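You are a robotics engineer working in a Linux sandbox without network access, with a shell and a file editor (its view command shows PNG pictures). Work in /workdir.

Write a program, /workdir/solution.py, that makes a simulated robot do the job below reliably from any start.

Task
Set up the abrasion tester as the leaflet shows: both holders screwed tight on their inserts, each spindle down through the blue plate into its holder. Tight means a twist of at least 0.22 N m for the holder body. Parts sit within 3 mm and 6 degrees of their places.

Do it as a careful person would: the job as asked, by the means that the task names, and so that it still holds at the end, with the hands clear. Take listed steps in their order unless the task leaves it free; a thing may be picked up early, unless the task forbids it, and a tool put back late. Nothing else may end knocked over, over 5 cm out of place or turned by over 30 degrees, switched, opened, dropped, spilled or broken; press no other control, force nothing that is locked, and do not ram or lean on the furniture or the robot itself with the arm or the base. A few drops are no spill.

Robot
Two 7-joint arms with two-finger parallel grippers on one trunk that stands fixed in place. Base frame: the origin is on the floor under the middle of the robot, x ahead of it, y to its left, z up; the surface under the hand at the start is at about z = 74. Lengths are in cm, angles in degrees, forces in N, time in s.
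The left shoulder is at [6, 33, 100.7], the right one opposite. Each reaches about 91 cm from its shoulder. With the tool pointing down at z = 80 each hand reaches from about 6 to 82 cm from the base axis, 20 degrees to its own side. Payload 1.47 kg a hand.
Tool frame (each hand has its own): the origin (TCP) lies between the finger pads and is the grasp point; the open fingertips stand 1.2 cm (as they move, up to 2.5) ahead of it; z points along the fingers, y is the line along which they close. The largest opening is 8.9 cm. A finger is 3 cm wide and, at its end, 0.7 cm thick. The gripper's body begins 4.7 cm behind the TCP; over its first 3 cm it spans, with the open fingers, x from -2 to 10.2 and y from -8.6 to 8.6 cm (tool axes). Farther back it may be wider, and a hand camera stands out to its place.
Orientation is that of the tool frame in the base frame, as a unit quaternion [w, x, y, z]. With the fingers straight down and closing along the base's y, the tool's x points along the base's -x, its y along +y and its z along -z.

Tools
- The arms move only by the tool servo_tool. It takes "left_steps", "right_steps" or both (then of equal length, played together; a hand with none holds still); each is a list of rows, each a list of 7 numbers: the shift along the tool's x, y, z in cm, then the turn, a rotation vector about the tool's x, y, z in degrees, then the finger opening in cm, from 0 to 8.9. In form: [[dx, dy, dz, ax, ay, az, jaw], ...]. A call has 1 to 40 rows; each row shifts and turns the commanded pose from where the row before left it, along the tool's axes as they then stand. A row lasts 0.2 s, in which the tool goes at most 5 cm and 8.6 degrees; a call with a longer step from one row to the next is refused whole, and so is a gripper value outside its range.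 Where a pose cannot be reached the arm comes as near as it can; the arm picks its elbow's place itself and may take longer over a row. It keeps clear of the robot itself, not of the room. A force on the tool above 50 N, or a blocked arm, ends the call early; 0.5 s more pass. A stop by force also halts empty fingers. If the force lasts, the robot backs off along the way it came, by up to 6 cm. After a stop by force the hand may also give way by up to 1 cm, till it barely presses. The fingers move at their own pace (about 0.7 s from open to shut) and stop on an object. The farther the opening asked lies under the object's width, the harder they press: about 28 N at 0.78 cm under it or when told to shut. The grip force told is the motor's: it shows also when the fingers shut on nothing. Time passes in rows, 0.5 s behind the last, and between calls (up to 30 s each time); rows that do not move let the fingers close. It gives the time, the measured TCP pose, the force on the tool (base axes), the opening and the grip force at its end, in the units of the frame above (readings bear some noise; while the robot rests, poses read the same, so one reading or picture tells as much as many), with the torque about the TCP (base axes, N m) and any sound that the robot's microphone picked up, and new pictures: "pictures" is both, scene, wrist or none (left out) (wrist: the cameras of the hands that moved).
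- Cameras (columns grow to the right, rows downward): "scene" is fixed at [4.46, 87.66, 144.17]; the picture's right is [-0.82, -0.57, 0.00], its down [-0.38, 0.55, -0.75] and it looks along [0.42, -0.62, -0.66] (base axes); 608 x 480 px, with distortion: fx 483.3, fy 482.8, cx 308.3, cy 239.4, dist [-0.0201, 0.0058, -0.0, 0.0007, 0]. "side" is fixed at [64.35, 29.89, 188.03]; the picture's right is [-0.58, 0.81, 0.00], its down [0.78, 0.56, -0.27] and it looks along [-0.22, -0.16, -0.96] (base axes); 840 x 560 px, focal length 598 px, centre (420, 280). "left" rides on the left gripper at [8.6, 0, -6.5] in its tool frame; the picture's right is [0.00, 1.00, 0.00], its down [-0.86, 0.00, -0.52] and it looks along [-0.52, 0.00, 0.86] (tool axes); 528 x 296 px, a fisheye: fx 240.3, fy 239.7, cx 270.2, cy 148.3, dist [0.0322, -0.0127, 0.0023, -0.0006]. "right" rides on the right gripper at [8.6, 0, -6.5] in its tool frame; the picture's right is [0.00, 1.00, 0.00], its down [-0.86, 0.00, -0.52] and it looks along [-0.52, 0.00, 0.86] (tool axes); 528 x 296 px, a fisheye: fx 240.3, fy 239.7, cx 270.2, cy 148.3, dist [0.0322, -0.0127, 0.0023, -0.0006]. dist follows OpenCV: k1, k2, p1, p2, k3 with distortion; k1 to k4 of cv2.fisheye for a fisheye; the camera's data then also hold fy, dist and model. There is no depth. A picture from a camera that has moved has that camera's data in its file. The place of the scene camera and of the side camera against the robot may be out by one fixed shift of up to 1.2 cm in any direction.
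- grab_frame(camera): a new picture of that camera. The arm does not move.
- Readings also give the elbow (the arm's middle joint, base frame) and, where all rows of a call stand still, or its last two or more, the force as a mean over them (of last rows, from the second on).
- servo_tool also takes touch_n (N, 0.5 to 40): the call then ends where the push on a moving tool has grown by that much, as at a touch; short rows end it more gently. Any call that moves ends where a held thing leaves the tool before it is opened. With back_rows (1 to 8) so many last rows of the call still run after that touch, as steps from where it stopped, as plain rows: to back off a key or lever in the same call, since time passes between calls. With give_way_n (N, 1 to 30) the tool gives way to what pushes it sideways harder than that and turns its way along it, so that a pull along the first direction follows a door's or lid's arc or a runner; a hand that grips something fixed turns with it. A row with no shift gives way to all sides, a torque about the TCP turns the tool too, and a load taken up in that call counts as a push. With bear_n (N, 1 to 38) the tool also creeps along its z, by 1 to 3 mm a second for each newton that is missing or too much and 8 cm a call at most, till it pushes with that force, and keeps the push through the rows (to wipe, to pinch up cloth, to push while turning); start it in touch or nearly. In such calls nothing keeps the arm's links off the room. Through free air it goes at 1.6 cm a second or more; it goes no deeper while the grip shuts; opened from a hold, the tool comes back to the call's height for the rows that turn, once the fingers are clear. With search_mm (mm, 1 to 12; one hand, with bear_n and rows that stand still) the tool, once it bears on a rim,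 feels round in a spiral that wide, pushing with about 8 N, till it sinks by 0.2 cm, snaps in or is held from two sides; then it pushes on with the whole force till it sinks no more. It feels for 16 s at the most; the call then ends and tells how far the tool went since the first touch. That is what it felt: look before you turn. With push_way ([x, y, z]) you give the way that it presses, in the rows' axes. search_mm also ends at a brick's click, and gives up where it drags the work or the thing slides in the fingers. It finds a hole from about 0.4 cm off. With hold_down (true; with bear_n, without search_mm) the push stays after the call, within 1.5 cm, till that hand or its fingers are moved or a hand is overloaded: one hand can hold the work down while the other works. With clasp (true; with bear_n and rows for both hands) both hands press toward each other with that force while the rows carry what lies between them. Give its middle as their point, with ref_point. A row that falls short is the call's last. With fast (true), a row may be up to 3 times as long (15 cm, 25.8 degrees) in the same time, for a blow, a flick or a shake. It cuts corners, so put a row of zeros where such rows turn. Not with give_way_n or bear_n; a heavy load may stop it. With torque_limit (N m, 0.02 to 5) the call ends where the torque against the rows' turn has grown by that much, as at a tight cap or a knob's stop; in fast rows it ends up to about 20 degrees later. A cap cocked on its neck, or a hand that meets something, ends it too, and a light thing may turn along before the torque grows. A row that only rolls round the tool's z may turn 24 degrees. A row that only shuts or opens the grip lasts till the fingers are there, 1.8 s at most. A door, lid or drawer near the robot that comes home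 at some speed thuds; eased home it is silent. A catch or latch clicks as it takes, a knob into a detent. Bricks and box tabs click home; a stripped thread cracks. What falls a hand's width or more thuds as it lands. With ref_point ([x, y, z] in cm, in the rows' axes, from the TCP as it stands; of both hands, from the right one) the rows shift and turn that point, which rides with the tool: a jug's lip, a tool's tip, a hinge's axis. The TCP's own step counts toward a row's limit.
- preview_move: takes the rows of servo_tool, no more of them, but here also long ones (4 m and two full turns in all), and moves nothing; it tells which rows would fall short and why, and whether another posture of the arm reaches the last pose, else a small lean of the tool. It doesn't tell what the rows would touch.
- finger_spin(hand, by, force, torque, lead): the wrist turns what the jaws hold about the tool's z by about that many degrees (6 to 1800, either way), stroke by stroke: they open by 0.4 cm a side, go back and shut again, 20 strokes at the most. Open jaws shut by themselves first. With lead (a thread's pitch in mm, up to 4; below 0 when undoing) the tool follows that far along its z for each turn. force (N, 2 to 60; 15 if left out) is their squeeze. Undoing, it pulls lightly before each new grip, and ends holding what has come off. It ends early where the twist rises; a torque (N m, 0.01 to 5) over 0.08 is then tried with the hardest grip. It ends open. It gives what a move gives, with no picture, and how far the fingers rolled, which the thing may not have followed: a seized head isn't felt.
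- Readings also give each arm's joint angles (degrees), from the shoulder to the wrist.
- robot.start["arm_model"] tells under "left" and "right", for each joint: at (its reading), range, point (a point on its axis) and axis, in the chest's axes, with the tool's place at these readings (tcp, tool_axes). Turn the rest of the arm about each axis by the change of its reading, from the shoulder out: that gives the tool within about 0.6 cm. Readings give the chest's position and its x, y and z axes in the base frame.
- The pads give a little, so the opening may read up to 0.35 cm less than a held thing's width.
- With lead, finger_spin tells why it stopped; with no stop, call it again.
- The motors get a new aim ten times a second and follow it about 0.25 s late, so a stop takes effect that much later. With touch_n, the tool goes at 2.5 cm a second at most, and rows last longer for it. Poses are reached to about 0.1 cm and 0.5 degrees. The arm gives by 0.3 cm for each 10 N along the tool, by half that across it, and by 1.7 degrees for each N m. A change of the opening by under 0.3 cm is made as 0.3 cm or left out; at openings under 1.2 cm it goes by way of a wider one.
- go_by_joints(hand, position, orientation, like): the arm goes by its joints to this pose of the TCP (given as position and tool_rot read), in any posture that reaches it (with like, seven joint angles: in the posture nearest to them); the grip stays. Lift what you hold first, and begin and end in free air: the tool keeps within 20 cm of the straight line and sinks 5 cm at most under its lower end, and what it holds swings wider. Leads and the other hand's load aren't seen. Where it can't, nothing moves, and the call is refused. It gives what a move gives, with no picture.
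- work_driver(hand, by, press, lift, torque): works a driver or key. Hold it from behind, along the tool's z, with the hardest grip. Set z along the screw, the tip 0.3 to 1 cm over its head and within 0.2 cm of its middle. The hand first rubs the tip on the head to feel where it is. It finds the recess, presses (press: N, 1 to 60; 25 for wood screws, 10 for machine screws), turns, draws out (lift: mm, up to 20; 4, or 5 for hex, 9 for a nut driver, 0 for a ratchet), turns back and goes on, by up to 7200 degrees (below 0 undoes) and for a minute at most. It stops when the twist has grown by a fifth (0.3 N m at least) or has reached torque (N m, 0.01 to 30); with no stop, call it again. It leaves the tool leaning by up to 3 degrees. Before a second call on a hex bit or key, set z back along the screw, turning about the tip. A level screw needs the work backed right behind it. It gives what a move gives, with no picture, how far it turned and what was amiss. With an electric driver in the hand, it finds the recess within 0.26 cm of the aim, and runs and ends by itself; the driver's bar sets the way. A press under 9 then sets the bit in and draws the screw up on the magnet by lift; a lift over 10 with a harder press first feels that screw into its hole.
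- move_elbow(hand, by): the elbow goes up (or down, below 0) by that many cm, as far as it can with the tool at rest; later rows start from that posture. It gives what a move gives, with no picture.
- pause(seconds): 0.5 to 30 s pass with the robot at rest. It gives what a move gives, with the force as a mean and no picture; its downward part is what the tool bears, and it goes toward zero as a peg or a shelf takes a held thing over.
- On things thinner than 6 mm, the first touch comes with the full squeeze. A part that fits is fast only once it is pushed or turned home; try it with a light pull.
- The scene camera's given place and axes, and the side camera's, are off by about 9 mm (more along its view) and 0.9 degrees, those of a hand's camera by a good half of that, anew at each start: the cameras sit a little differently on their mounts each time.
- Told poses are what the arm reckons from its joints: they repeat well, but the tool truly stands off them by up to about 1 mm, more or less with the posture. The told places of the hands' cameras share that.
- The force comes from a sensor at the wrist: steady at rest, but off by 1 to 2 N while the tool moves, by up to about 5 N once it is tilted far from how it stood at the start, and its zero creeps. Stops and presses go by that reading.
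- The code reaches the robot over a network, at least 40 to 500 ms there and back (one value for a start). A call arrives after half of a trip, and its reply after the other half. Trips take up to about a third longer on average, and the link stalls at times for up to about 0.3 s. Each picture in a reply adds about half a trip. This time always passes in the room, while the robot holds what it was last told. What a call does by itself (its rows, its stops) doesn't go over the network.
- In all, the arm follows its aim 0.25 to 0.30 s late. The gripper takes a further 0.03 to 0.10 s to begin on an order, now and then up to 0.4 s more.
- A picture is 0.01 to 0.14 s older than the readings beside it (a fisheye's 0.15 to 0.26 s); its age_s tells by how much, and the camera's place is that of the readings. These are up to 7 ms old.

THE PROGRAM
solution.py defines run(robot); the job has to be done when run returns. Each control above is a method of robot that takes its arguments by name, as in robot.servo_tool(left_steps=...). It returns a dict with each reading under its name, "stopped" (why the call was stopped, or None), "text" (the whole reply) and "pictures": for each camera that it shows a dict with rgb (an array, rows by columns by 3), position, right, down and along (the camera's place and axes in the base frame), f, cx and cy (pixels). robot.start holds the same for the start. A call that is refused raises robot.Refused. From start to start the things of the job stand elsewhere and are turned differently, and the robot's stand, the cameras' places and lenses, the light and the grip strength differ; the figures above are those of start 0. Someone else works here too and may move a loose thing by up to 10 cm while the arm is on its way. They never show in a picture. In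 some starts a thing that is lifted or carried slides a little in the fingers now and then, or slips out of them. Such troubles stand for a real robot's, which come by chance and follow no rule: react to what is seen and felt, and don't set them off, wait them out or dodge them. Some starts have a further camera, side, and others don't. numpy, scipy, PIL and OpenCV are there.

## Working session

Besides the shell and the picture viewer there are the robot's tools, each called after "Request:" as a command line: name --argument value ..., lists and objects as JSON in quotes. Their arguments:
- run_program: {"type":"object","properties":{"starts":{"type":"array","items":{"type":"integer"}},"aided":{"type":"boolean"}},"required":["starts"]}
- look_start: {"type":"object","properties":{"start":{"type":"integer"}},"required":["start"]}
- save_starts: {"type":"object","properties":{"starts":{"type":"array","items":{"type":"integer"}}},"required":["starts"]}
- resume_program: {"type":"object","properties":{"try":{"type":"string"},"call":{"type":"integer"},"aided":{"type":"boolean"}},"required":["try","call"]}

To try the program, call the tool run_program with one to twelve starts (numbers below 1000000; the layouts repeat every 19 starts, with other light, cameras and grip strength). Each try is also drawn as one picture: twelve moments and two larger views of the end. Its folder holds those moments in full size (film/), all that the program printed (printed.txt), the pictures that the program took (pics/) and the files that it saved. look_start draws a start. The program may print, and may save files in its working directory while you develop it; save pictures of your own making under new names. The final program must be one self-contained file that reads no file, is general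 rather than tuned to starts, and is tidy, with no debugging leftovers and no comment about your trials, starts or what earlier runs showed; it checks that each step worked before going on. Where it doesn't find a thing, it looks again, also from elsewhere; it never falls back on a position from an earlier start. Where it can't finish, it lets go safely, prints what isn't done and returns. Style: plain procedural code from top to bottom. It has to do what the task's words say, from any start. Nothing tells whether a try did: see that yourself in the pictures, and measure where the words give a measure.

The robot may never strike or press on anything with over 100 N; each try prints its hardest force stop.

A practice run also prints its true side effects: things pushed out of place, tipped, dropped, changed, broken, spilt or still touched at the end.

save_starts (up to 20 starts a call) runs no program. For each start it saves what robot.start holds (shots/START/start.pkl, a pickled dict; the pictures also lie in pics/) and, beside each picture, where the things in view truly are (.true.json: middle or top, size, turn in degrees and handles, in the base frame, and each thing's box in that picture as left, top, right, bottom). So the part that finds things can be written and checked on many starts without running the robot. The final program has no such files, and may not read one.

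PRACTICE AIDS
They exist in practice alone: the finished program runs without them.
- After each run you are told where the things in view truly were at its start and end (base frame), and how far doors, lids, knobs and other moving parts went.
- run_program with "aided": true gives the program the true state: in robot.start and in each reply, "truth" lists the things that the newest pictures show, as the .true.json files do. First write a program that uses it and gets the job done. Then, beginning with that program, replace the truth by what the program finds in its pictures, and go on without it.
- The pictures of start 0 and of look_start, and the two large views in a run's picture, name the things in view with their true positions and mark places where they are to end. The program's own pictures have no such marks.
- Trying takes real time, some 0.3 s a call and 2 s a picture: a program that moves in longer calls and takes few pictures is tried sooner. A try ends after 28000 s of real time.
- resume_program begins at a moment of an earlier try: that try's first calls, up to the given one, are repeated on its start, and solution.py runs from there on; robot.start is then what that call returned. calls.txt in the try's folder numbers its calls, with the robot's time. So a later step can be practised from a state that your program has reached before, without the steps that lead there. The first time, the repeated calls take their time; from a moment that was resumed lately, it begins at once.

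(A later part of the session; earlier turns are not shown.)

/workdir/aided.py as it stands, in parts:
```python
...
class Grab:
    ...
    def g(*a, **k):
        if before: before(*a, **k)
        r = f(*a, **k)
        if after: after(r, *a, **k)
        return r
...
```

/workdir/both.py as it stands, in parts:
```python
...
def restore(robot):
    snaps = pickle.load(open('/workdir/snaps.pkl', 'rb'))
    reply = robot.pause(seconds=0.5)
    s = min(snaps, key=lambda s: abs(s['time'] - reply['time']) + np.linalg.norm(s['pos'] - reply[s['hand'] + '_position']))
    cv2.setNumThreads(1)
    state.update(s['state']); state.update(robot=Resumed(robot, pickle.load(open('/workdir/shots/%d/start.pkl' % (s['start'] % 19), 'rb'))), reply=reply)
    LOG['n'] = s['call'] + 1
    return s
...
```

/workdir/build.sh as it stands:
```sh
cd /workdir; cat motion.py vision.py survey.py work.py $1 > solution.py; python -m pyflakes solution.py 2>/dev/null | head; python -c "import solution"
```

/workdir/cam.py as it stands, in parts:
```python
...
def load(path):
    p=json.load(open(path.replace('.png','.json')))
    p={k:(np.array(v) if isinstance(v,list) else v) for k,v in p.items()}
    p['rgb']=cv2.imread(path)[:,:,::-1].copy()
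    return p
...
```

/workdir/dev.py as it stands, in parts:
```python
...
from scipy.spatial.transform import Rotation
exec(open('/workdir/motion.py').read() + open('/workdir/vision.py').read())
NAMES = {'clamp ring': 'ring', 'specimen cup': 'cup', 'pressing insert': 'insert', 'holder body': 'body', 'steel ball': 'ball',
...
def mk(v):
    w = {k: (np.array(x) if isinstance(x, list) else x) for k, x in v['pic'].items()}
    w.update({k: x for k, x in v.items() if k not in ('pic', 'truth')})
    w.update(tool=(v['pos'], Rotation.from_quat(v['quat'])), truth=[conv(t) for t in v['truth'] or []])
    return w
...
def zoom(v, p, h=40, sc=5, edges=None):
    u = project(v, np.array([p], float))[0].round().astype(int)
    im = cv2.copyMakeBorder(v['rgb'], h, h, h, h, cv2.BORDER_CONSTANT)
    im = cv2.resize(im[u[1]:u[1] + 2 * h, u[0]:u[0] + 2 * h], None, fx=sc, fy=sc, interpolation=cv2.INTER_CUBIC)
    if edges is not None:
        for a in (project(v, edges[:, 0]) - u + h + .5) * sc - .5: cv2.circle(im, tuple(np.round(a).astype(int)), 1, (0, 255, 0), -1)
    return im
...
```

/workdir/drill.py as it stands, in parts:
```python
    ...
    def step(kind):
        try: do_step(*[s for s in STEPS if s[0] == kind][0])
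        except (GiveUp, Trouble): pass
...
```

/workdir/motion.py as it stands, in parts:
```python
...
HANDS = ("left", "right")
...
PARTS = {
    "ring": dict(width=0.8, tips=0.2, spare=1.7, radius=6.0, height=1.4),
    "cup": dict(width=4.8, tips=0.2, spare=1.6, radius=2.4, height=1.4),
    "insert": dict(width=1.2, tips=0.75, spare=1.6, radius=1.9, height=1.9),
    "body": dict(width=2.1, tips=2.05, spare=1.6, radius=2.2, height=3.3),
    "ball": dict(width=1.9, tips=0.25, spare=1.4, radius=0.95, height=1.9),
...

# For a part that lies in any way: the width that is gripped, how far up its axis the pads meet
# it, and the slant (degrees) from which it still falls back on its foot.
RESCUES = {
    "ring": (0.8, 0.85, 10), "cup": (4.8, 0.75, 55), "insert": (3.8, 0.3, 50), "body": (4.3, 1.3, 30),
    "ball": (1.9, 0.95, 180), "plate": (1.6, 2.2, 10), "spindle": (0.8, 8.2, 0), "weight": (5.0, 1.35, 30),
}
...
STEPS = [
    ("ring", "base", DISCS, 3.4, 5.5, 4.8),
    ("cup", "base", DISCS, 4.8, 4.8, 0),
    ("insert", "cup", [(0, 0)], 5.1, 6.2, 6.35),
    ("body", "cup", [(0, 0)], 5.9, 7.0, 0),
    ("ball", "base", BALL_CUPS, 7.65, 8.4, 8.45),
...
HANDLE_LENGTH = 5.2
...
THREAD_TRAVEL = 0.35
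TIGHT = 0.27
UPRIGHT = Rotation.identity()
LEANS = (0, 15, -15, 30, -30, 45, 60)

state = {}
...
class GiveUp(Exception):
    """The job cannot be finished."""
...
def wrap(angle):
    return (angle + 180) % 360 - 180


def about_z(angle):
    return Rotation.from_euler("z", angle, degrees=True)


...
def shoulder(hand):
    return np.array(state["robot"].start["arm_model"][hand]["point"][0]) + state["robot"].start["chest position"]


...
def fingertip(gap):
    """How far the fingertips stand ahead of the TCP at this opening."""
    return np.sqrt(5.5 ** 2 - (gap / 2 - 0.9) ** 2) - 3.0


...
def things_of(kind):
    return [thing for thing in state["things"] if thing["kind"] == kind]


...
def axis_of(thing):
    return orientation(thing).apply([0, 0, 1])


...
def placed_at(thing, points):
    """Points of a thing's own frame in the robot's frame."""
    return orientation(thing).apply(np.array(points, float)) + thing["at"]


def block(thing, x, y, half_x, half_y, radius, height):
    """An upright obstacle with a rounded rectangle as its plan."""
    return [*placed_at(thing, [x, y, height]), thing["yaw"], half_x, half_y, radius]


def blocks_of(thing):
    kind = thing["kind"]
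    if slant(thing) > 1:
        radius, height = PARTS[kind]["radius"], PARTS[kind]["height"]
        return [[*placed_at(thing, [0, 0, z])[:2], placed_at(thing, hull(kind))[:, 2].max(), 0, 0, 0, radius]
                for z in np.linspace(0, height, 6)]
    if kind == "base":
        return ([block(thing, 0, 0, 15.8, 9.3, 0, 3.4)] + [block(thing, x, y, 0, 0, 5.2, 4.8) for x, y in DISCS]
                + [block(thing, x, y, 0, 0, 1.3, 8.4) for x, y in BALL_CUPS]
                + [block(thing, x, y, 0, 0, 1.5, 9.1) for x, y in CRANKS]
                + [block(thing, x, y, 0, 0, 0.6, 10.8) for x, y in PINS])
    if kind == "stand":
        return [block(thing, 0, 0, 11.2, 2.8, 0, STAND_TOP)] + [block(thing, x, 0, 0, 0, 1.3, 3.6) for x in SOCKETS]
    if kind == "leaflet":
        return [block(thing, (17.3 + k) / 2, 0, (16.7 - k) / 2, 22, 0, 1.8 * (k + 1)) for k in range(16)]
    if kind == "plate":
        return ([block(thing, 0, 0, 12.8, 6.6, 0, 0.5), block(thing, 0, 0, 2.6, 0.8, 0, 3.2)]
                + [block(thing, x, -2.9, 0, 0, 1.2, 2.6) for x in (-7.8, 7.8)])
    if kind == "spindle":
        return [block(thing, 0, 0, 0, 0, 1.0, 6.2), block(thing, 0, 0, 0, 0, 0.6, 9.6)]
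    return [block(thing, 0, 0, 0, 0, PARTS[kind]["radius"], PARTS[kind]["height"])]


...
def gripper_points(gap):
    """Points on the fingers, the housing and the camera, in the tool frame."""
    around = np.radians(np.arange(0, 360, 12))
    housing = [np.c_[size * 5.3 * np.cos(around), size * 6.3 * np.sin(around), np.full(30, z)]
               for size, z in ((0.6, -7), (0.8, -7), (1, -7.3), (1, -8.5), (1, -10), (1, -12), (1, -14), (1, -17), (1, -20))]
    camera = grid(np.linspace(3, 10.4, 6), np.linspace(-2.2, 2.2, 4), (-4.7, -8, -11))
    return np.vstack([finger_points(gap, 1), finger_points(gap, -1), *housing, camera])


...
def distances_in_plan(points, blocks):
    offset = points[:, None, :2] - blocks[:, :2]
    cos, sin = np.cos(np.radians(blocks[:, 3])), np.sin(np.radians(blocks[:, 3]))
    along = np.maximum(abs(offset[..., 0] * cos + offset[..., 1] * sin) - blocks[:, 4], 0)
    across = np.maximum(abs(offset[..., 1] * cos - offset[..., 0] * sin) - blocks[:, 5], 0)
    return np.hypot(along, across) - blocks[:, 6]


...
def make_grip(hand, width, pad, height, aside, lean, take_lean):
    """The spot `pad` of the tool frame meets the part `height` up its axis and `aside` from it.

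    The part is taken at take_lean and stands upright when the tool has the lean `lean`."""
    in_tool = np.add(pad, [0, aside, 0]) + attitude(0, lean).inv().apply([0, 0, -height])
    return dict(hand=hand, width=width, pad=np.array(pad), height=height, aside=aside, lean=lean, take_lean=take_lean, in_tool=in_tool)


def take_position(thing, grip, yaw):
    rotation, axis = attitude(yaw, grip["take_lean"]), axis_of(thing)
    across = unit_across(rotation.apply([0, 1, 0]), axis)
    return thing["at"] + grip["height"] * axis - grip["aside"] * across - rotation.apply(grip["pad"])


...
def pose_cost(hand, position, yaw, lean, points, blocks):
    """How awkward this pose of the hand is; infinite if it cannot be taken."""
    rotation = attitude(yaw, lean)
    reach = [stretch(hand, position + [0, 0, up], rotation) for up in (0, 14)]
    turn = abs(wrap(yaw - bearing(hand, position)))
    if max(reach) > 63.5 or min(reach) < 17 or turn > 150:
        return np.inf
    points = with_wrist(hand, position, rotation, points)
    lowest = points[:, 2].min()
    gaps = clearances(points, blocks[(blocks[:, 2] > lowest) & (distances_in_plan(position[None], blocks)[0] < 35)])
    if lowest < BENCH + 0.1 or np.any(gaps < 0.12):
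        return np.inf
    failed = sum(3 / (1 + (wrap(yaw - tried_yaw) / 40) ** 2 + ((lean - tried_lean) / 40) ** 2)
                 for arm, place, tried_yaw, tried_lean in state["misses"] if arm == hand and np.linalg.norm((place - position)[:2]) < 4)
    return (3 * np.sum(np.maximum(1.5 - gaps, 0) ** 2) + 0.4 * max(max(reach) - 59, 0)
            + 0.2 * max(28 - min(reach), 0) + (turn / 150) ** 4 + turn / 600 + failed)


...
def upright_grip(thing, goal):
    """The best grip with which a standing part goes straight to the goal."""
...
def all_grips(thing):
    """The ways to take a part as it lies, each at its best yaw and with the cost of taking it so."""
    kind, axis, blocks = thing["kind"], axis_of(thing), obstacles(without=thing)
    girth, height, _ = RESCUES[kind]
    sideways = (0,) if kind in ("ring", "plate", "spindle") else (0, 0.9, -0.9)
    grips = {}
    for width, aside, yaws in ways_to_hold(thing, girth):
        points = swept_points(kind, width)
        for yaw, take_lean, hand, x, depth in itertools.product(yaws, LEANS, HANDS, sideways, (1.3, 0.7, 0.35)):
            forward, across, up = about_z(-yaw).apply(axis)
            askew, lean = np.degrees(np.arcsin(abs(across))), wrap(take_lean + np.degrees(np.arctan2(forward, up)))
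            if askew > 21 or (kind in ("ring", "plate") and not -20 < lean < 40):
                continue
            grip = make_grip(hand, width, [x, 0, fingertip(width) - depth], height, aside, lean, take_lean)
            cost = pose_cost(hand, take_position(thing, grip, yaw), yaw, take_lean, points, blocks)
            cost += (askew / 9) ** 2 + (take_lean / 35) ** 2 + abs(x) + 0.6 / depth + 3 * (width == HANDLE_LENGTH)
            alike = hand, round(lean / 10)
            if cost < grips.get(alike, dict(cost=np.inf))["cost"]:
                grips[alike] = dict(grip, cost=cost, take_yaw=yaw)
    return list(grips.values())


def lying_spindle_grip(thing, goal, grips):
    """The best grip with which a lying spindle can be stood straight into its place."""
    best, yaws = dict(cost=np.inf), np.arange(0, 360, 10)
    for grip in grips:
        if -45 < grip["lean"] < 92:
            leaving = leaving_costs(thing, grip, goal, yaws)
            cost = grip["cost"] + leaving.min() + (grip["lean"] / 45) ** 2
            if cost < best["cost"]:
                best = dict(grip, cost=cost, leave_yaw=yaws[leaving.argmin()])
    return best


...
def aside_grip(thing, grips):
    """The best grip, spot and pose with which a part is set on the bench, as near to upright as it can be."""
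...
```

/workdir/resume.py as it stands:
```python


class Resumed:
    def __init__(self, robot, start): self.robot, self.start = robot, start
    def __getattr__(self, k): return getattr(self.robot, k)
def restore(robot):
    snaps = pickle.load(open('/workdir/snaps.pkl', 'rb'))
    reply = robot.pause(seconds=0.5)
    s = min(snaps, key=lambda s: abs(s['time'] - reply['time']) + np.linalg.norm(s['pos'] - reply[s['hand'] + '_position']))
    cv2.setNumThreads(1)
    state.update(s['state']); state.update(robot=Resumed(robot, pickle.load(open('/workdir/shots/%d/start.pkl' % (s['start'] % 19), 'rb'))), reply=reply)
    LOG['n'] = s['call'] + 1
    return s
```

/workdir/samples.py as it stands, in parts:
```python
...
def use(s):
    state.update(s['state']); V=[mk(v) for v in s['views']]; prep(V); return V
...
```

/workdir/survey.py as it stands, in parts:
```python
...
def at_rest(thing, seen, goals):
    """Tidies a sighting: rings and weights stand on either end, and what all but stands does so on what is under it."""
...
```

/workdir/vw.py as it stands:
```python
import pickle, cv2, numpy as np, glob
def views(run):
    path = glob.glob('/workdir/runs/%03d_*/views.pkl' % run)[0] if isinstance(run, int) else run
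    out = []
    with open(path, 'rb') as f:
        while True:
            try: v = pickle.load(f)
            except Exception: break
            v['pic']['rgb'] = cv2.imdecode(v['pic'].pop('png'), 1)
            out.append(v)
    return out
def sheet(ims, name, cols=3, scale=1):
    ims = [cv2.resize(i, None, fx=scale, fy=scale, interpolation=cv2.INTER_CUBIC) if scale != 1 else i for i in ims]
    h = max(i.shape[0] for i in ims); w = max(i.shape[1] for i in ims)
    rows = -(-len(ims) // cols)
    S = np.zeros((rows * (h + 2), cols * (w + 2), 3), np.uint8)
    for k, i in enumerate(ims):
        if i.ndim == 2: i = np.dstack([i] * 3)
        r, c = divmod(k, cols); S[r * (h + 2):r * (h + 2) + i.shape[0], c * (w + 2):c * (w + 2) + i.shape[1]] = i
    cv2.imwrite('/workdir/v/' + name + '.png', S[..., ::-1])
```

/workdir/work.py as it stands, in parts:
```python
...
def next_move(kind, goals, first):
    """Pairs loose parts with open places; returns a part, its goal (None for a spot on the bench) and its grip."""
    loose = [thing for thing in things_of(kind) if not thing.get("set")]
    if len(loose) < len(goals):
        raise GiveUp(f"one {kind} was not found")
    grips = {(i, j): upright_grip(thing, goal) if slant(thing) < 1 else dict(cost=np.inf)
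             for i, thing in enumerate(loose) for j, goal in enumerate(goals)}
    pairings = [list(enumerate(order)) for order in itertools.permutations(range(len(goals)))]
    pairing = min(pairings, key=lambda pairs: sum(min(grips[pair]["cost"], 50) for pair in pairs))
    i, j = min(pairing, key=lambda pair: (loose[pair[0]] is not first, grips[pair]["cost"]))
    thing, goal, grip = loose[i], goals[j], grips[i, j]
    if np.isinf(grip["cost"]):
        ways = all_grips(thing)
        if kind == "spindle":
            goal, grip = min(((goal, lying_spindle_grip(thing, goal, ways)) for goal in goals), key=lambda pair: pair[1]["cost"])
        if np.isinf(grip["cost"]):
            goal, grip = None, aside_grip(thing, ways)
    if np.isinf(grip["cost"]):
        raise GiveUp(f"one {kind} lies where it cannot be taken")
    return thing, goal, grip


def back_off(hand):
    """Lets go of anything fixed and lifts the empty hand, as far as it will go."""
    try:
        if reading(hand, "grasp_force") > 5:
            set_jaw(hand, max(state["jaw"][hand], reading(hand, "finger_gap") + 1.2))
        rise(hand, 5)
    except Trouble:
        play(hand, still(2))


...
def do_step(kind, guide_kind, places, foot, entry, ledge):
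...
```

```bash
cd /workdir; cat > y7.py <<'EOF'
from samples import *
import sys
exec(open('survey.py').read()+open('work.py').read())
np.set_printoptions(precision=1,suppress=True,linewidth=200)
S=pickle.load(open('samples.pkl','rb'))
class R: start=pickle.load(open('shots/0/start.pkl','rb'))
found={**pickle.load(open('found0.pkl','rb')),**pickle.load(open('found1.pkl','rb'))}
ims=[]
for i in map(int,sys.argv[1:]):
    s=S[i]; V=use(s)[-4:]; state['robot']=R; kind=s['kind']; c=np.array(s['true']['centre']); state['misses']=[]
    thing=dict(kind=kind); thing.update(at_rest(thing,found[i],[]))
    state['things']=[t for t in state['things'] if not t.get('gone') and not (t['kind']==kind and not t.get('set'))]
    B=np.array([b for t in state['things'] for b in blocks_of(t)]); K=[t for t in state['things'] for b in blocks_of(t)]
    p=placed_at(thing,[0,0,RESCUES[kind][1]]); d=distances_in_plan(p[None],B)[0]
    print(i,kind,p,axis_of(thing),[(k['kind'],round(float(x),1),round(float(b[2]),1)) for k,x,b in zip(K,d,B) if x<3.5 and (k['kind']!='leaflet' or b[2]<76)],[round(float(np.linalg.norm((p-shoulder(h))[:2]))) for h in HANDS],len(all_grips(thing)))
    for v in V[:2]: ims.append(zoom(v,p,h=90,sc=1))
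sheet(ims,'a',6)
EOF
python y7.py 44 53 70 12 30 46 59 5 66
```

```text
44 ball [46.7 32.3 75. ] [0. 0. 1.] [('base', 1.3, 77.4), ('base', 3.2, 83.1)] [41, 77] 0
53 ball [76.5 21.3 75. ] [0. 0. 1.] [('leaflet', 0.6, 75.8)] [71, 89] 0
70 ball [35.3  5.  75. ] [0. 0. 1.] [('base', 0.9, 77.4)] [41, 48] 0
12 weight [66.8 37.  76.6] [-0.4  0.9  0. ] [('leaflet', 0.1, 75.8)] [61, 93] 0
30 spindle [47.6  9.1 80.3] [-0.   0.7  0.7] [('base', 0.0, 77.4), ('base', 1.8, 78.8), ('plate', 1.2, 84.1)] [48, 59] 0
46 spindle [30.2 24.5 80.2] [-0.6  0.8  0.1] [('base', 0.0, 77.4), ('base', 1.9, 78.8), ('base', 1.6, 82.4), ('ring', 1.2, 78.8)] [26, 62] 0
59 spindle [45.9 21.9 85.4] [-0.2  1.   0.1] [('base', 0.0, 77.4), ('base', 2.8, 78.8), ('base', 0.7, 83.1), ('base', 1.9, 84.8), ('plate', 0.0, 84.1), ('plate', 0.9, 86.8)] [41, 68] 0
5 ball [66.9 24.8 78.4] [0. 0. 1.] [('base', 0.0, 77.4), ('base', 0.7, 78.8)] [61, 84] 3
66 cup [62.8 -4.2 81.4] [-0.5  0.2 -0.9] [('weight', 0.4, 76.7)] [68, 64] 30Traceback (most recent call last):
  File "/workdir/y7.py", line 16, in <module>
    for v in V[:2]: ims.append(zoom(v,p,h=90,sc=1))
                               ~~~~^^^^^^^^^^^^^^^
  File "/workdir/dev.py", line 42, in zoom
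    im = cv2.resize(im[u[1]:u[1] + 2 * h, u[0]:u[0] + 2 * h], None, fx=sc, fy=sc, interpolation=cv2.INTER_CUBIC)
cv2.error: OpenCV(4.12.0) /io/opencv/modules/imgproc/src/resize.cpp:4208: error: (-215:Assertion failed) !ssize.empty() in function 'resize'
```

View /workdir/v/a.png

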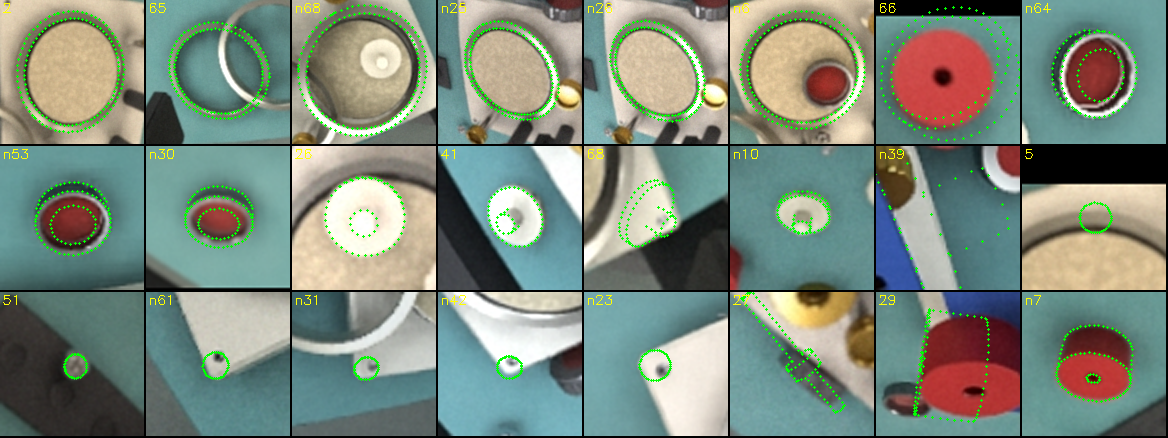

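```bash
cd /workdir; python - <<'EOF'
def rep(a, b, n=1):
    global s
    assert s.count(a) >= 1, a
    s = s.replace(a, b) if n == 0 else s.replace(a, b, n)
s = open('motion.py').read()
rep('''"ring": (0.8, 0.85, 10), "cup": (4.8, 0.75, 55), "insert": (3.8, 0.3, 50), "body": (4.3, 1.3, 30),
    "ball": (1.9, 0.95, 180), "plate": (1.6, 2.2, 10), "spindle": (0.8, 8.2, 0), "weight": (5.0, 1.35, 30),''',
'''"ring": (0.8, [0.85], 10), "cup": (4.8, [0.75], 55), "insert": (3.8, [0.3], 50), "body": (4.3, [1.3], 30),
    "ball": (1.9, [0.95], 180), "plate": (1.6, [2.2], 10), "spindle": (0.8, [8.2, 9.2, 3.2, 1.2], 0), "weight": (5.0, [1.35], 30),''')
rep("the width that is gripped, how far up its axis the pads meet\n# it,", "the width that is gripped, how far up its axis the pads may meet\n# it,")
rep("LEANS = (0, 15, -15, 30, -30, 45, 60)", "LEANS = (0, 7, -7, 15, -15, 22, -22, 30, -30, 37, 45, 52, 60)")
rep('''    girth, height, _ = RESCUES[kind]
    sideways = (0,) if kind in ("ring", "plate", "spindle") else (0, 0.9, -0.9)
''', '''    girth, heights, _ = RESCUES[kind]
    sideways = (0,) if kind in ("ring", "plate", "spindle") else (0, 0.5, -0.5, 1, -1)
''')
a = s.index("        for yaw, take_lean, hand, x, depth in"); b = s.index("    return list(grips.values())")
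s = s[:a] + '''        for yaw, take_lean in itertools.product(yaws, LEANS):
            forward, across, up = about_z(-yaw).apply(axis)
            askew, lean = np.degrees(np.arcsin(abs(across))), wrap(take_lean + np.degrees(np.arctan2(forward, up)))
            if askew > 21 or (kind in ("ring", "plate") and not -20 < lean < 40):
                continue
            for hand, height, x, depth in itertools.product(HANDS, heights, sideways, (1.3, 0.7, 0.45, 0.25)):
                cost = (askew / 9) ** 2 + (take_lean / 35) ** 2 + abs(x) + 0.6 / depth + 3 * (width == HANDLE_LENGTH or height != heights[0])
                alike = hand, height, round(lean / 7)
                to_beat = grips.get(alike, dict(cost=np.inf))["cost"]
                if cost < to_beat:
                    grip = make_grip(hand, width, [x, 0, fingertip(width) - depth], height, aside, lean, take_lean)
                    cost += pose_cost(hand, take_position(thing, grip, yaw), yaw, take_lean, points, blocks)
                    if cost < to_beat:
                        grips[alike] = dict(grip, cost=cost, take_yaw=yaw)
''' + s[b:]
rep('''        if -45 < grip["lean"] < 92:''', '''        if -45 < grip["lean"] < 92 and grip["height"] > 8:''')
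rep("min(reach) < 17 or turn > 150:", "min(reach) < 17 or turn > 170:")
rep("+ (turn / 150) ** 4 + turn / 600 + failed)", "+ (turn / 150) ** 4 + turn / 600 + 0.6 * max(turn - 150, 0) + failed)")
open('motion.py', 'w').write(s)
EOF
sed -i 's/RESCUES\[kind\]\[1\]/RESCUES[kind][1][0]/; s/^    for v in V\[:2\].*$//; s/^sheet.*$//' y7.py; time python y7.py 44 53 70 12 30 46 59
cat > y8.py <<'EOF'
from dev import *
exec(open('survey.py').read()+open('work.py').read())
np.set_printoptions(precision=1,suppress=True,linewidth=200)
class R: start=pickle.load(open('shots/0/start.pkl','rb'))
for f,kind in (('runs/023_start20/views.pkl','cup'),('runs/024_start31/views.pkl','ball')):
    T=[{k:x for k,x in t.items() if k!='tilt'} for t in mk(views(f)[0])['truth']]
    state.update(robot=R,things=T,misses=[]); state['first places']=[t['at'] for t in T if t['kind'] in PARTS and t['kind']!='spindle']
    base=things_of('base')[0]; step=[x for x in STEPS if x[0]==kind][0]
    goals=[dict(at=placed_at(base,[x,y,step[3]]),yaw=base['yaw'],ledge=74+step[5]) for x,y in step[2]]
    for t in things_of(kind):
        c=[upright_grip(t,g)['cost'] for g in goals]; print(kind,t['at'],np.array(c),[round(float(np.linalg.norm((t['at']-shoulder(h))[:2]))) for h in HANDS])
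        if np.isinf(min(c)):
            print([(o['kind'],o['at']) for o in T if np.linalg.norm(o['at']-t['at'])<13 and o is not t], base['at'],base['yaw'])
            W=all_grips(t); print([(g['hand'],g['take_lean'],g['pad'],round(g['take_yaw']),round(g['cost'],1)) for g in sorted(W,key=lambda g:g['cost'])[:4]])
EOF
python y8.py
```

```text
44 ball [46.7 32.3 75. ] [0. 0. 1.] [('base', 1.3, 77.4), ('base', 3.2, 83.1)] [41, 77] 2
53 ball [76.5 21.3 75. ] [0. 0. 1.] [('leaflet', 0.6, 75.8)] [71, 89] 0
70 ball [35.3  5.  75. ] [0. 0. 1.] [('base', 0.9, 77.4)] [41, 48] 6
12 weight [66.8 37.  76.6] [-0.4  0.9  0. ] [('leaflet', 0.1, 75.8)] [61, 93] 0
30 spindle [47.6  9.1 80.3] [-0.   0.7  0.7] [('base', 0.0, 77.4), ('base', 1.8, 78.8), ('plate', 1.2, 84.1)] [48, 59] 28
46 spindle [30.2 24.5 80.2] [-0.6  0.8  0.1] [('base', 0.0, 77.4), ('base', 1.9, 78.8), ('base', 1.6, 82.4), ('ring', 1.2, 78.8)] [26, 62] 32
59 spindle [45.9 21.9 85.4] [-0.2  1.   0.1] [('base', 0.0, 77.4), ('base', 2.8, 78.8), ('base', 0.7, 83.1), ('base', 1.9, 84.8), ('plate', 0.0, 84.1), ('plate', 0.9, 86.8)] [41, 68] 20
cup [ 81.  -16.9  74. ] [inf inf] [90, 77]
[('spindle', array([ 73.5, -13.2,  74.6])), ('insert', array([ 71.4, -24.7,  74. ])), ('spindle', array([ 73.5, -17.8,  74.6]))] [60.  26.9 74. ] -179.0
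[]
cup [ 51.8 -17.5  74. ] [1.4 1.4] [68, 48]
ball [77.8 13.5 74. ] [3.1 3.  3. ] [74, 86]
ball [46.6 -5.5 74. ] [0.2 0.1 0.1] [56, 49]
ball [ 81.7 -11.1  74. ] [inf inf inf] [88, 79]
[('spindle', array([74.7, -6.5, 74.6])), ('spindle', array([ 74.6, -11.1,  74.6]))] [58. 27. 74.] -90.0
[('right', 60, array([-1.,  0.,  2.]), 70, np.float64(10.6)), ('right', 52, array([-1.,  0.,  2.]), 70, np.float64(11.5)), ('right', 45, array([-1. ,  0. ,  2.2]), 70, np.float64(15.1))]
real	1m16.681s
user	1m16.285s
sys	0m0.200s
```

```bash
cd /workdir; python - <<'EOF'
def rep(a, b, n=1):
    global s
    assert s.count(a) >= 1, a
    s = s.replace(a, b) if n == 0 else s.replace(a, b, n)
s = open('motion.py').read()
rep('''    around = np.radians(np.arange(0, 360, 12))
    housing = [np.c_[size * 5.3 * np.cos(around), size * 6.3 * np.sin(around), np.full(30, z)]
               for size, z in ((0.6, -7), (0.8, -7), (1, -7.3), (1, -8.5), (1, -10), (1, -12), (1, -14), (1, -17), (1, -20))]
''', '''    around = np.radians(np.arange(0, 360, 9))
    housing = [np.c_[size * 5.2 * np.cos(around), size * 6.2 * np.sin(around), np.full(40, z)]
               for size, z in ((0.55, -7.6), (0.7, -7.6), (0.85, -7.6), *[(1, z) for z in (-7.6, -8.6, -10, -12, -14, -17, -20)])]
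''')
rep("block(thing, 0, 0, 0, 0, 0.6, 9.6)]", "block(thing, 0, 0, 0, 0, 0.42, 9.6)]")
rep("if max(reach) > 63.5 or", "if reach[0] > 63.7 or reach[1] > 64.8 or")
rep("LEANS = (0, 7, -7, 15, -15, 22, -22, 30, -30, 37, 45, 52, 60)", "LEANS = (0, 7, -7, 12, -15, 16, 22, -22, 30, -30, 37, 45, 52, 60)")
open('motion.py', 'w').write(s)
EOF
python y8.py; sed -n 1,12p runs/032_start39/out.txt; cat snap.py
```

```text
cup [ 81.  -16.9  74. ] [inf inf] [90, 77]
[('spindle', array([ 73.5, -13.2,  74.6])), ('insert', array([ 71.4, -24.7,  74. ])), ('spindle', array([ 73.5, -17.8,  74.6]))] [60.  26.9 74. ] -179.0
[('right', 16, array([-1. ,  0. ,  1.8]), 10, np.float64(9.5))]
cup [ 51.8 -17.5  74. ] [1.4 1.4] [68, 48]
ball [77.8 13.5 74. ] [3.1 3.  3. ] [74, 86]
ball [46.6 -5.5 74. ] [0.2 0.1 0.1] [56, 49]
ball [ 81.7 -11.1  74. ] [15.4  inf 15.4] [88, 79]
131 318 ODD move_elbow None ['right hand out of reach, approached as far as the arm can: row 1']
131 318 move_elbow right [  6.  60.  31.  24. -30.  79.   8.] [  6.  60.  31.  24. -30.  79.   8.] 2.1s
133 322   see pick cup [-0.02  0.05  0.  ] sh 0.71 
135 326 TROUBLE the fingers met something on the way to the cup
import sys, pickle, glob
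from vw import views
out=[]
for a in sys.argv[1:]:
    name,call=a.split(':')
    v=[v for v in views('/workdir/runs/%s/views.pkl'%name) if v['call']==int(call)][0]
    out.append(dict(time=v['time'],pos=v['pos'],hand=v['hand'],state=v['state'],call=v['call'],start=int(name.split('start')[1]),tag=v['tag']))
    print(name,call,v['tag'],v['time'])
pickle.dump(out,open('/workdir/snaps.pkl','wb'))
```

```bash
cd /workdir; python - <<'EOF'
def rep(a, b, n=1):
    global s
    assert s.count(a) >= 1, a
    s = s.replace(a, b) if n == 0 else s.replace(a, b, n)
s = open('motion.py').read()
rep("np.any(gaps < 0.12):", "np.any(gaps < -0.25):")
rep("return (3 * np.sum(np.maximum(1.5 - gaps, 0) ** 2) + 0.4", "return (3 * np.sum(np.maximum(1.5 - gaps, 0) ** 2) + 300 * np.sum(np.maximum(0.12 - gaps, 0)) + 0.4")
rep("TIGHT = 0.27\n", "TIGHT = 0.27\nAWKWARD = 18\n")
open('motion.py', 'w').write(s)
s = open('work.py').read()
a = s.index("    thing, goal, grip = loose[i], goals[j], grips[i, j]"); b = s.index("def back_off")
s = s[:a] + '''    thing, choices = loose[i], [(grips[i, j]["cost"], goals[j], grips[i, j])]
    if grips[i, j]["cost"] > AWKWARD:
        ways = all_grips(thing)
        for goal in goals if kind == "spindle" else ():
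            grip = lying_spindle_grip(thing, goal, ways)
            choices.append((grip["cost"], goal, grip))
        grip = aside_grip(thing, ways)
        choices.append((grip["cost"] + AWKWARD / 2, None, grip))
    cost, goal, grip = min(choices, key=lambda choice: choice[0])
    if np.isinf(cost):
        raise GiveUp(f"one {kind} lies where it cannot be taken")
    return thing, goal, grip


''' + s[b:]
rep('sum(min(grips[pair]["cost"], 50) for', 'sum(min(grips[pair]["cost"], 100) for')
open('work.py', 'w').write(s)
EOF
cat > x1.py <<'EOF'
def go_on(kinds):
    for kind, guide, places, foot, entry, ledge in STEPS:
        if kind not in kinds: continue
        done = [t for t in things_of(kind) if t.get('set')]
        if guide != 'cup':
            g = things_of(guide)[0]
            places = [p for p in places if all(np.linalg.norm((placed_at(g, [*p, 0]) - t['at'])[:2]) > 1.5 for t in done)]
        if places: do_step(kind, guide, places, foot, entry, ledge)
def run(robot):
    s = restore(robot)
    state.setdefault('first places', [t['at'].copy() for t in state['things'] if t['kind'] in PARTS and t['at'][2] < 74.2]); state['misses'] = []
    try: go_on(['cup'])
    except (Trouble, GiveUp) as e: print(e)
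EOF
cat aided.py resume.py x1.py > both.py; sh build.sh both.py
```

```text
(no output)
```

Request:
resume_program --try "030_start39" --call 127 --aided true

```text
start 39: the program ran to its end; ended at 465 s after 72 calls; force stops 0; side effects: none; picture: runs/035_start39/film.png
truly, at the start (base frame, cm): abrasion tester base middle [60.0, 26.9, 79.4], turned -179.0 degrees; guide plate middle [73.5, 58.9, 75.6], turned -21.0 degrees; steel ball middle [70.6, 7.0, 74.9], turned -56.0 degrees; steel ball middle [78.2, 10.3, 74.9], turned 122.0 degrees; steel ball middle [66.1, 3.4, 74.9], turned -36.0 degrees; clamp ring middle [49.7, 45.3, 74.7], turned -82.0 degrees; specimen cup middle [81.0, -16.9, 74.7], turned -177.0 degrees; pressing insert middle [55.3, 12.1, 74.9], turned -176.0 degrees; spindle middle [73.5, -13.2, 79.4], turned -90.0 degrees; loading weight middle [47.8, 10.7, 75.3], turned -120.0 degrees; clamp ring middle [45.9, 68.8, 74.7], turned -44.0 degrees; specimen cup middle [51.8, -17.5, 74.7], turned 154.0 degrees; pressing insert middle [71.4, -24.7, 74.9], turned -46.0 degrees; spindle middle [73.5, -17.8, 79.4], turned -90.0 degrees; loading weight middle [65.0, -14.0, 75.3], turned 173.0 degrees; holder body middle [45.7, -6.3, 75.6], turned 3.0 degrees
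truly, at the end (base frame, cm): abrasion tester base middle [60.0, 26.9, 79.4], turned -179.0 degrees; guide plate middle [73.5, 58.9, 75.6], turned -21.0 degrees; steel ball middle [70.6, 7.0, 74.9], turned -56.0 degrees; steel ball middle [78.2, 10.3, 74.9], turned 122.0 degrees; steel ball middle [66.1, 3.4, 74.9], turned -36.0 degrees; clamp ring middle [52.2, 28.7, 78.1], turned -101.0 degrees; specimen cup middle [52.2, 28.8, 79.5], turned -27.0 degrees; pressing insert middle [55.3, 12.1, 74.9], turned -176.0 degrees; spindle middle [73.5, -13.2, 79.4], turned -90.0 degrees; loading weight middle [47.8, 10.7, 75.3], turned -120.0 degrees; clamp ring middle [67.8, 29.0, 78.1], turned -95.0 degrees; specimen cup middle [67.9, 29.1, 79.5], turned 144.0 degrees; pressing insert middle [71.4, -24.7, 74.9], turned -46.0 degrees; spindle middle [73.5, -17.8, 79.4], turned -90.0 degrees; loading weight middle [65.0, -14.0, 75.3], turned 173.0 degrees; holder body middle [45.7, -6.3, 75.6], turned 3.0 degrees
```

```bash
cd /workdir; cat runs/035_start39/out.txt | cut -c1-220; cat runs/035_start39/printed.txt
```

```text
128 304 plan cup [67.8 29.1 78.8] slant 0 [67.8 29.1 78.8] left lean 0/0 pad [0.   0.   2.29] yaws 300 300 cost 0.2
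131 308   see see_closely cup [ 0.07 -0.02  0.  ] sh 0.80 ev 0.70 err [0.05 0.04 0.  ] tilt 0/0
139 321   see aim base [ 0.01 -0.01  0.  ] sh 0.81  err [0.03 0.06 0.  ] tilt 0/0
139 321   see aim cup [0.  0.  0.1] sh 0.77  err [0.04 0.   0.04] tilt 0/0
139 321   aim slide 0.00 
144 330   lowered True [ 0.1   0.06 -0.03] [ 0.2 -0.5  0.6] 4.81
148 335   see see_closely cup [0.11 0.05 0.  ] sh 0.87 ev 0.76 err [0.01 0.04 0.  ] tilt 0/0
148 335 plan cup [ 81.  -16.8  74. ] slant 0 ASIDE [53.1  3.8 76.8] lean 16 right lean 16/16 pad [-1.    0.    1.84] yaws 10 80 cost 9.6
151 358 ODD move_elbow None ['right hand out of reach, approached as far as the arm can: row 1']
151 358 move_elbow right [  3.  63.  28.  38. -28.  67.  11.] [  6.  61.  16.  39. -16.  66.   7.] 1.4s
153 360   see see_closely cup [-0.05  0.04  0.  ] sh 0.67 ev 0.69 err [-0.05  0.19  0.  ] tilt 0/0
160 376 ODD move_elbow None ['right hand out of reach, approached as far as the arm can: row 1']
160 376 move_elbow right [ -0.  39.  39. 108. -22.  31. -33.] [ 14.  33.  23. 109.  -2.  29. -46.] 1.6s
166 398 ODD move_elbow None ['left hand out of reach, approached as far as the arm can: row 1']
166 398 move_elbow left [ -9.  23.  41. 102. -17.  61. 105.] [  2.  20.  28. 102. -11.  60. 101.] 1.4s
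167 398 MOVED specimen cup [81.0, -16.9, 74.7] [53.1, 3.3, 74.7] 0
169 404 ODD move_elbow None ['left hand out of reach, approached as far as the arm can: row 1']
169 404 move_elbow left [ -8.  15.  42. 115. -16.  40.  11.] [ -8.  15.  42. 115. -16.  40.  11.] 1.2s
172 410 ODD move_elbow None ['left hand out of reach, approached as far as the arm can: row 1']
172 410 move_elbow left [ -5.  32.  54.  96. -28.  66. -56.] [  8.  25.  35.  97. -16.  63. -64.] 1.5s
175 416 ODD move_elbow None ['left hand out of reach, approached as far as the arm can: row 1']
175 416 move_elbow left [ -10.   14.   49.  114.  -13.   57. -137.] [ -10.   14.   49.  114.  -13.   57. -137.] 1.2s
176 416  search [53.1  3.4] [53.11  3.36 74.01] ev 0.80 err [-0.    0.06  0.01] tilt 1/0
176 416 found cup [53.1   3.36 74.  ] slant 0
176 416 plan cup [53.1  3.4 74. ] slant 0 [52.2 28.8 78.8] left lean 0/0 pad [0.   0.   2.29] yaws 330 50 cost 0.1
179 431   see see_closely cup [-0.04 -0.04  0.  ] sh 0.89 ev 0.71 err [-0.05  0.02  0.  ] tilt 0/0
190 450   see aim base [-0.   -0.07  0.  ] sh 0.85  err [ 0.02 -0.    0.  ] tilt 0/0
190 450   see aim cup [ 0.    0.   -0.03] sh 0.69  err [-0.03 -0.05  0.04] tilt 0/0
190 450   aim slide 0.03 
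195 459   lowered True [ 0.02  0.01 -0.  ] [ 0.2 -0.2  0.5] 4.71
199 464   see see_closely cup [ 0.01 -0.04  0.  ] sh 0.82 ev 0.81 err [ 0.   -0.08  0.  ] tilt 0/0
```

```bash
cd /workdir && ls -t | head -40 && wc -l motion.py vision.py survey.py work.py aided.py && cat build.sh
```

```text
runs
solution.py
both.py
x1.py
work.py
motion.py
y8.py
y7.py
found1.pkl
o1.txt
found0.pkl
o0.txt
y6.py
u8.py
aided.py
survey.py
vision.py
res1.pkl
res0.pkl
y5.py
y4.py
y3.py
y2.py
y1.py
snaps.pkl
snap.py
resume.py
w4.py
two.sh
w3.py
st_b.py
st_a.py
w2.py
samples.pkl
samples.py
drill.py
old
w1.py
fake.py
u7.py
  551 motion.py
  533 vision.py
  172 survey.py
  352 work.py
   89 aided.py
 1697 total
cd /workdir; cat motion.py vision.py survey.py work.py $1 > solution.py; python -m pyflakes solution.py 2>/dev/null | head; python -c "import solution"
```

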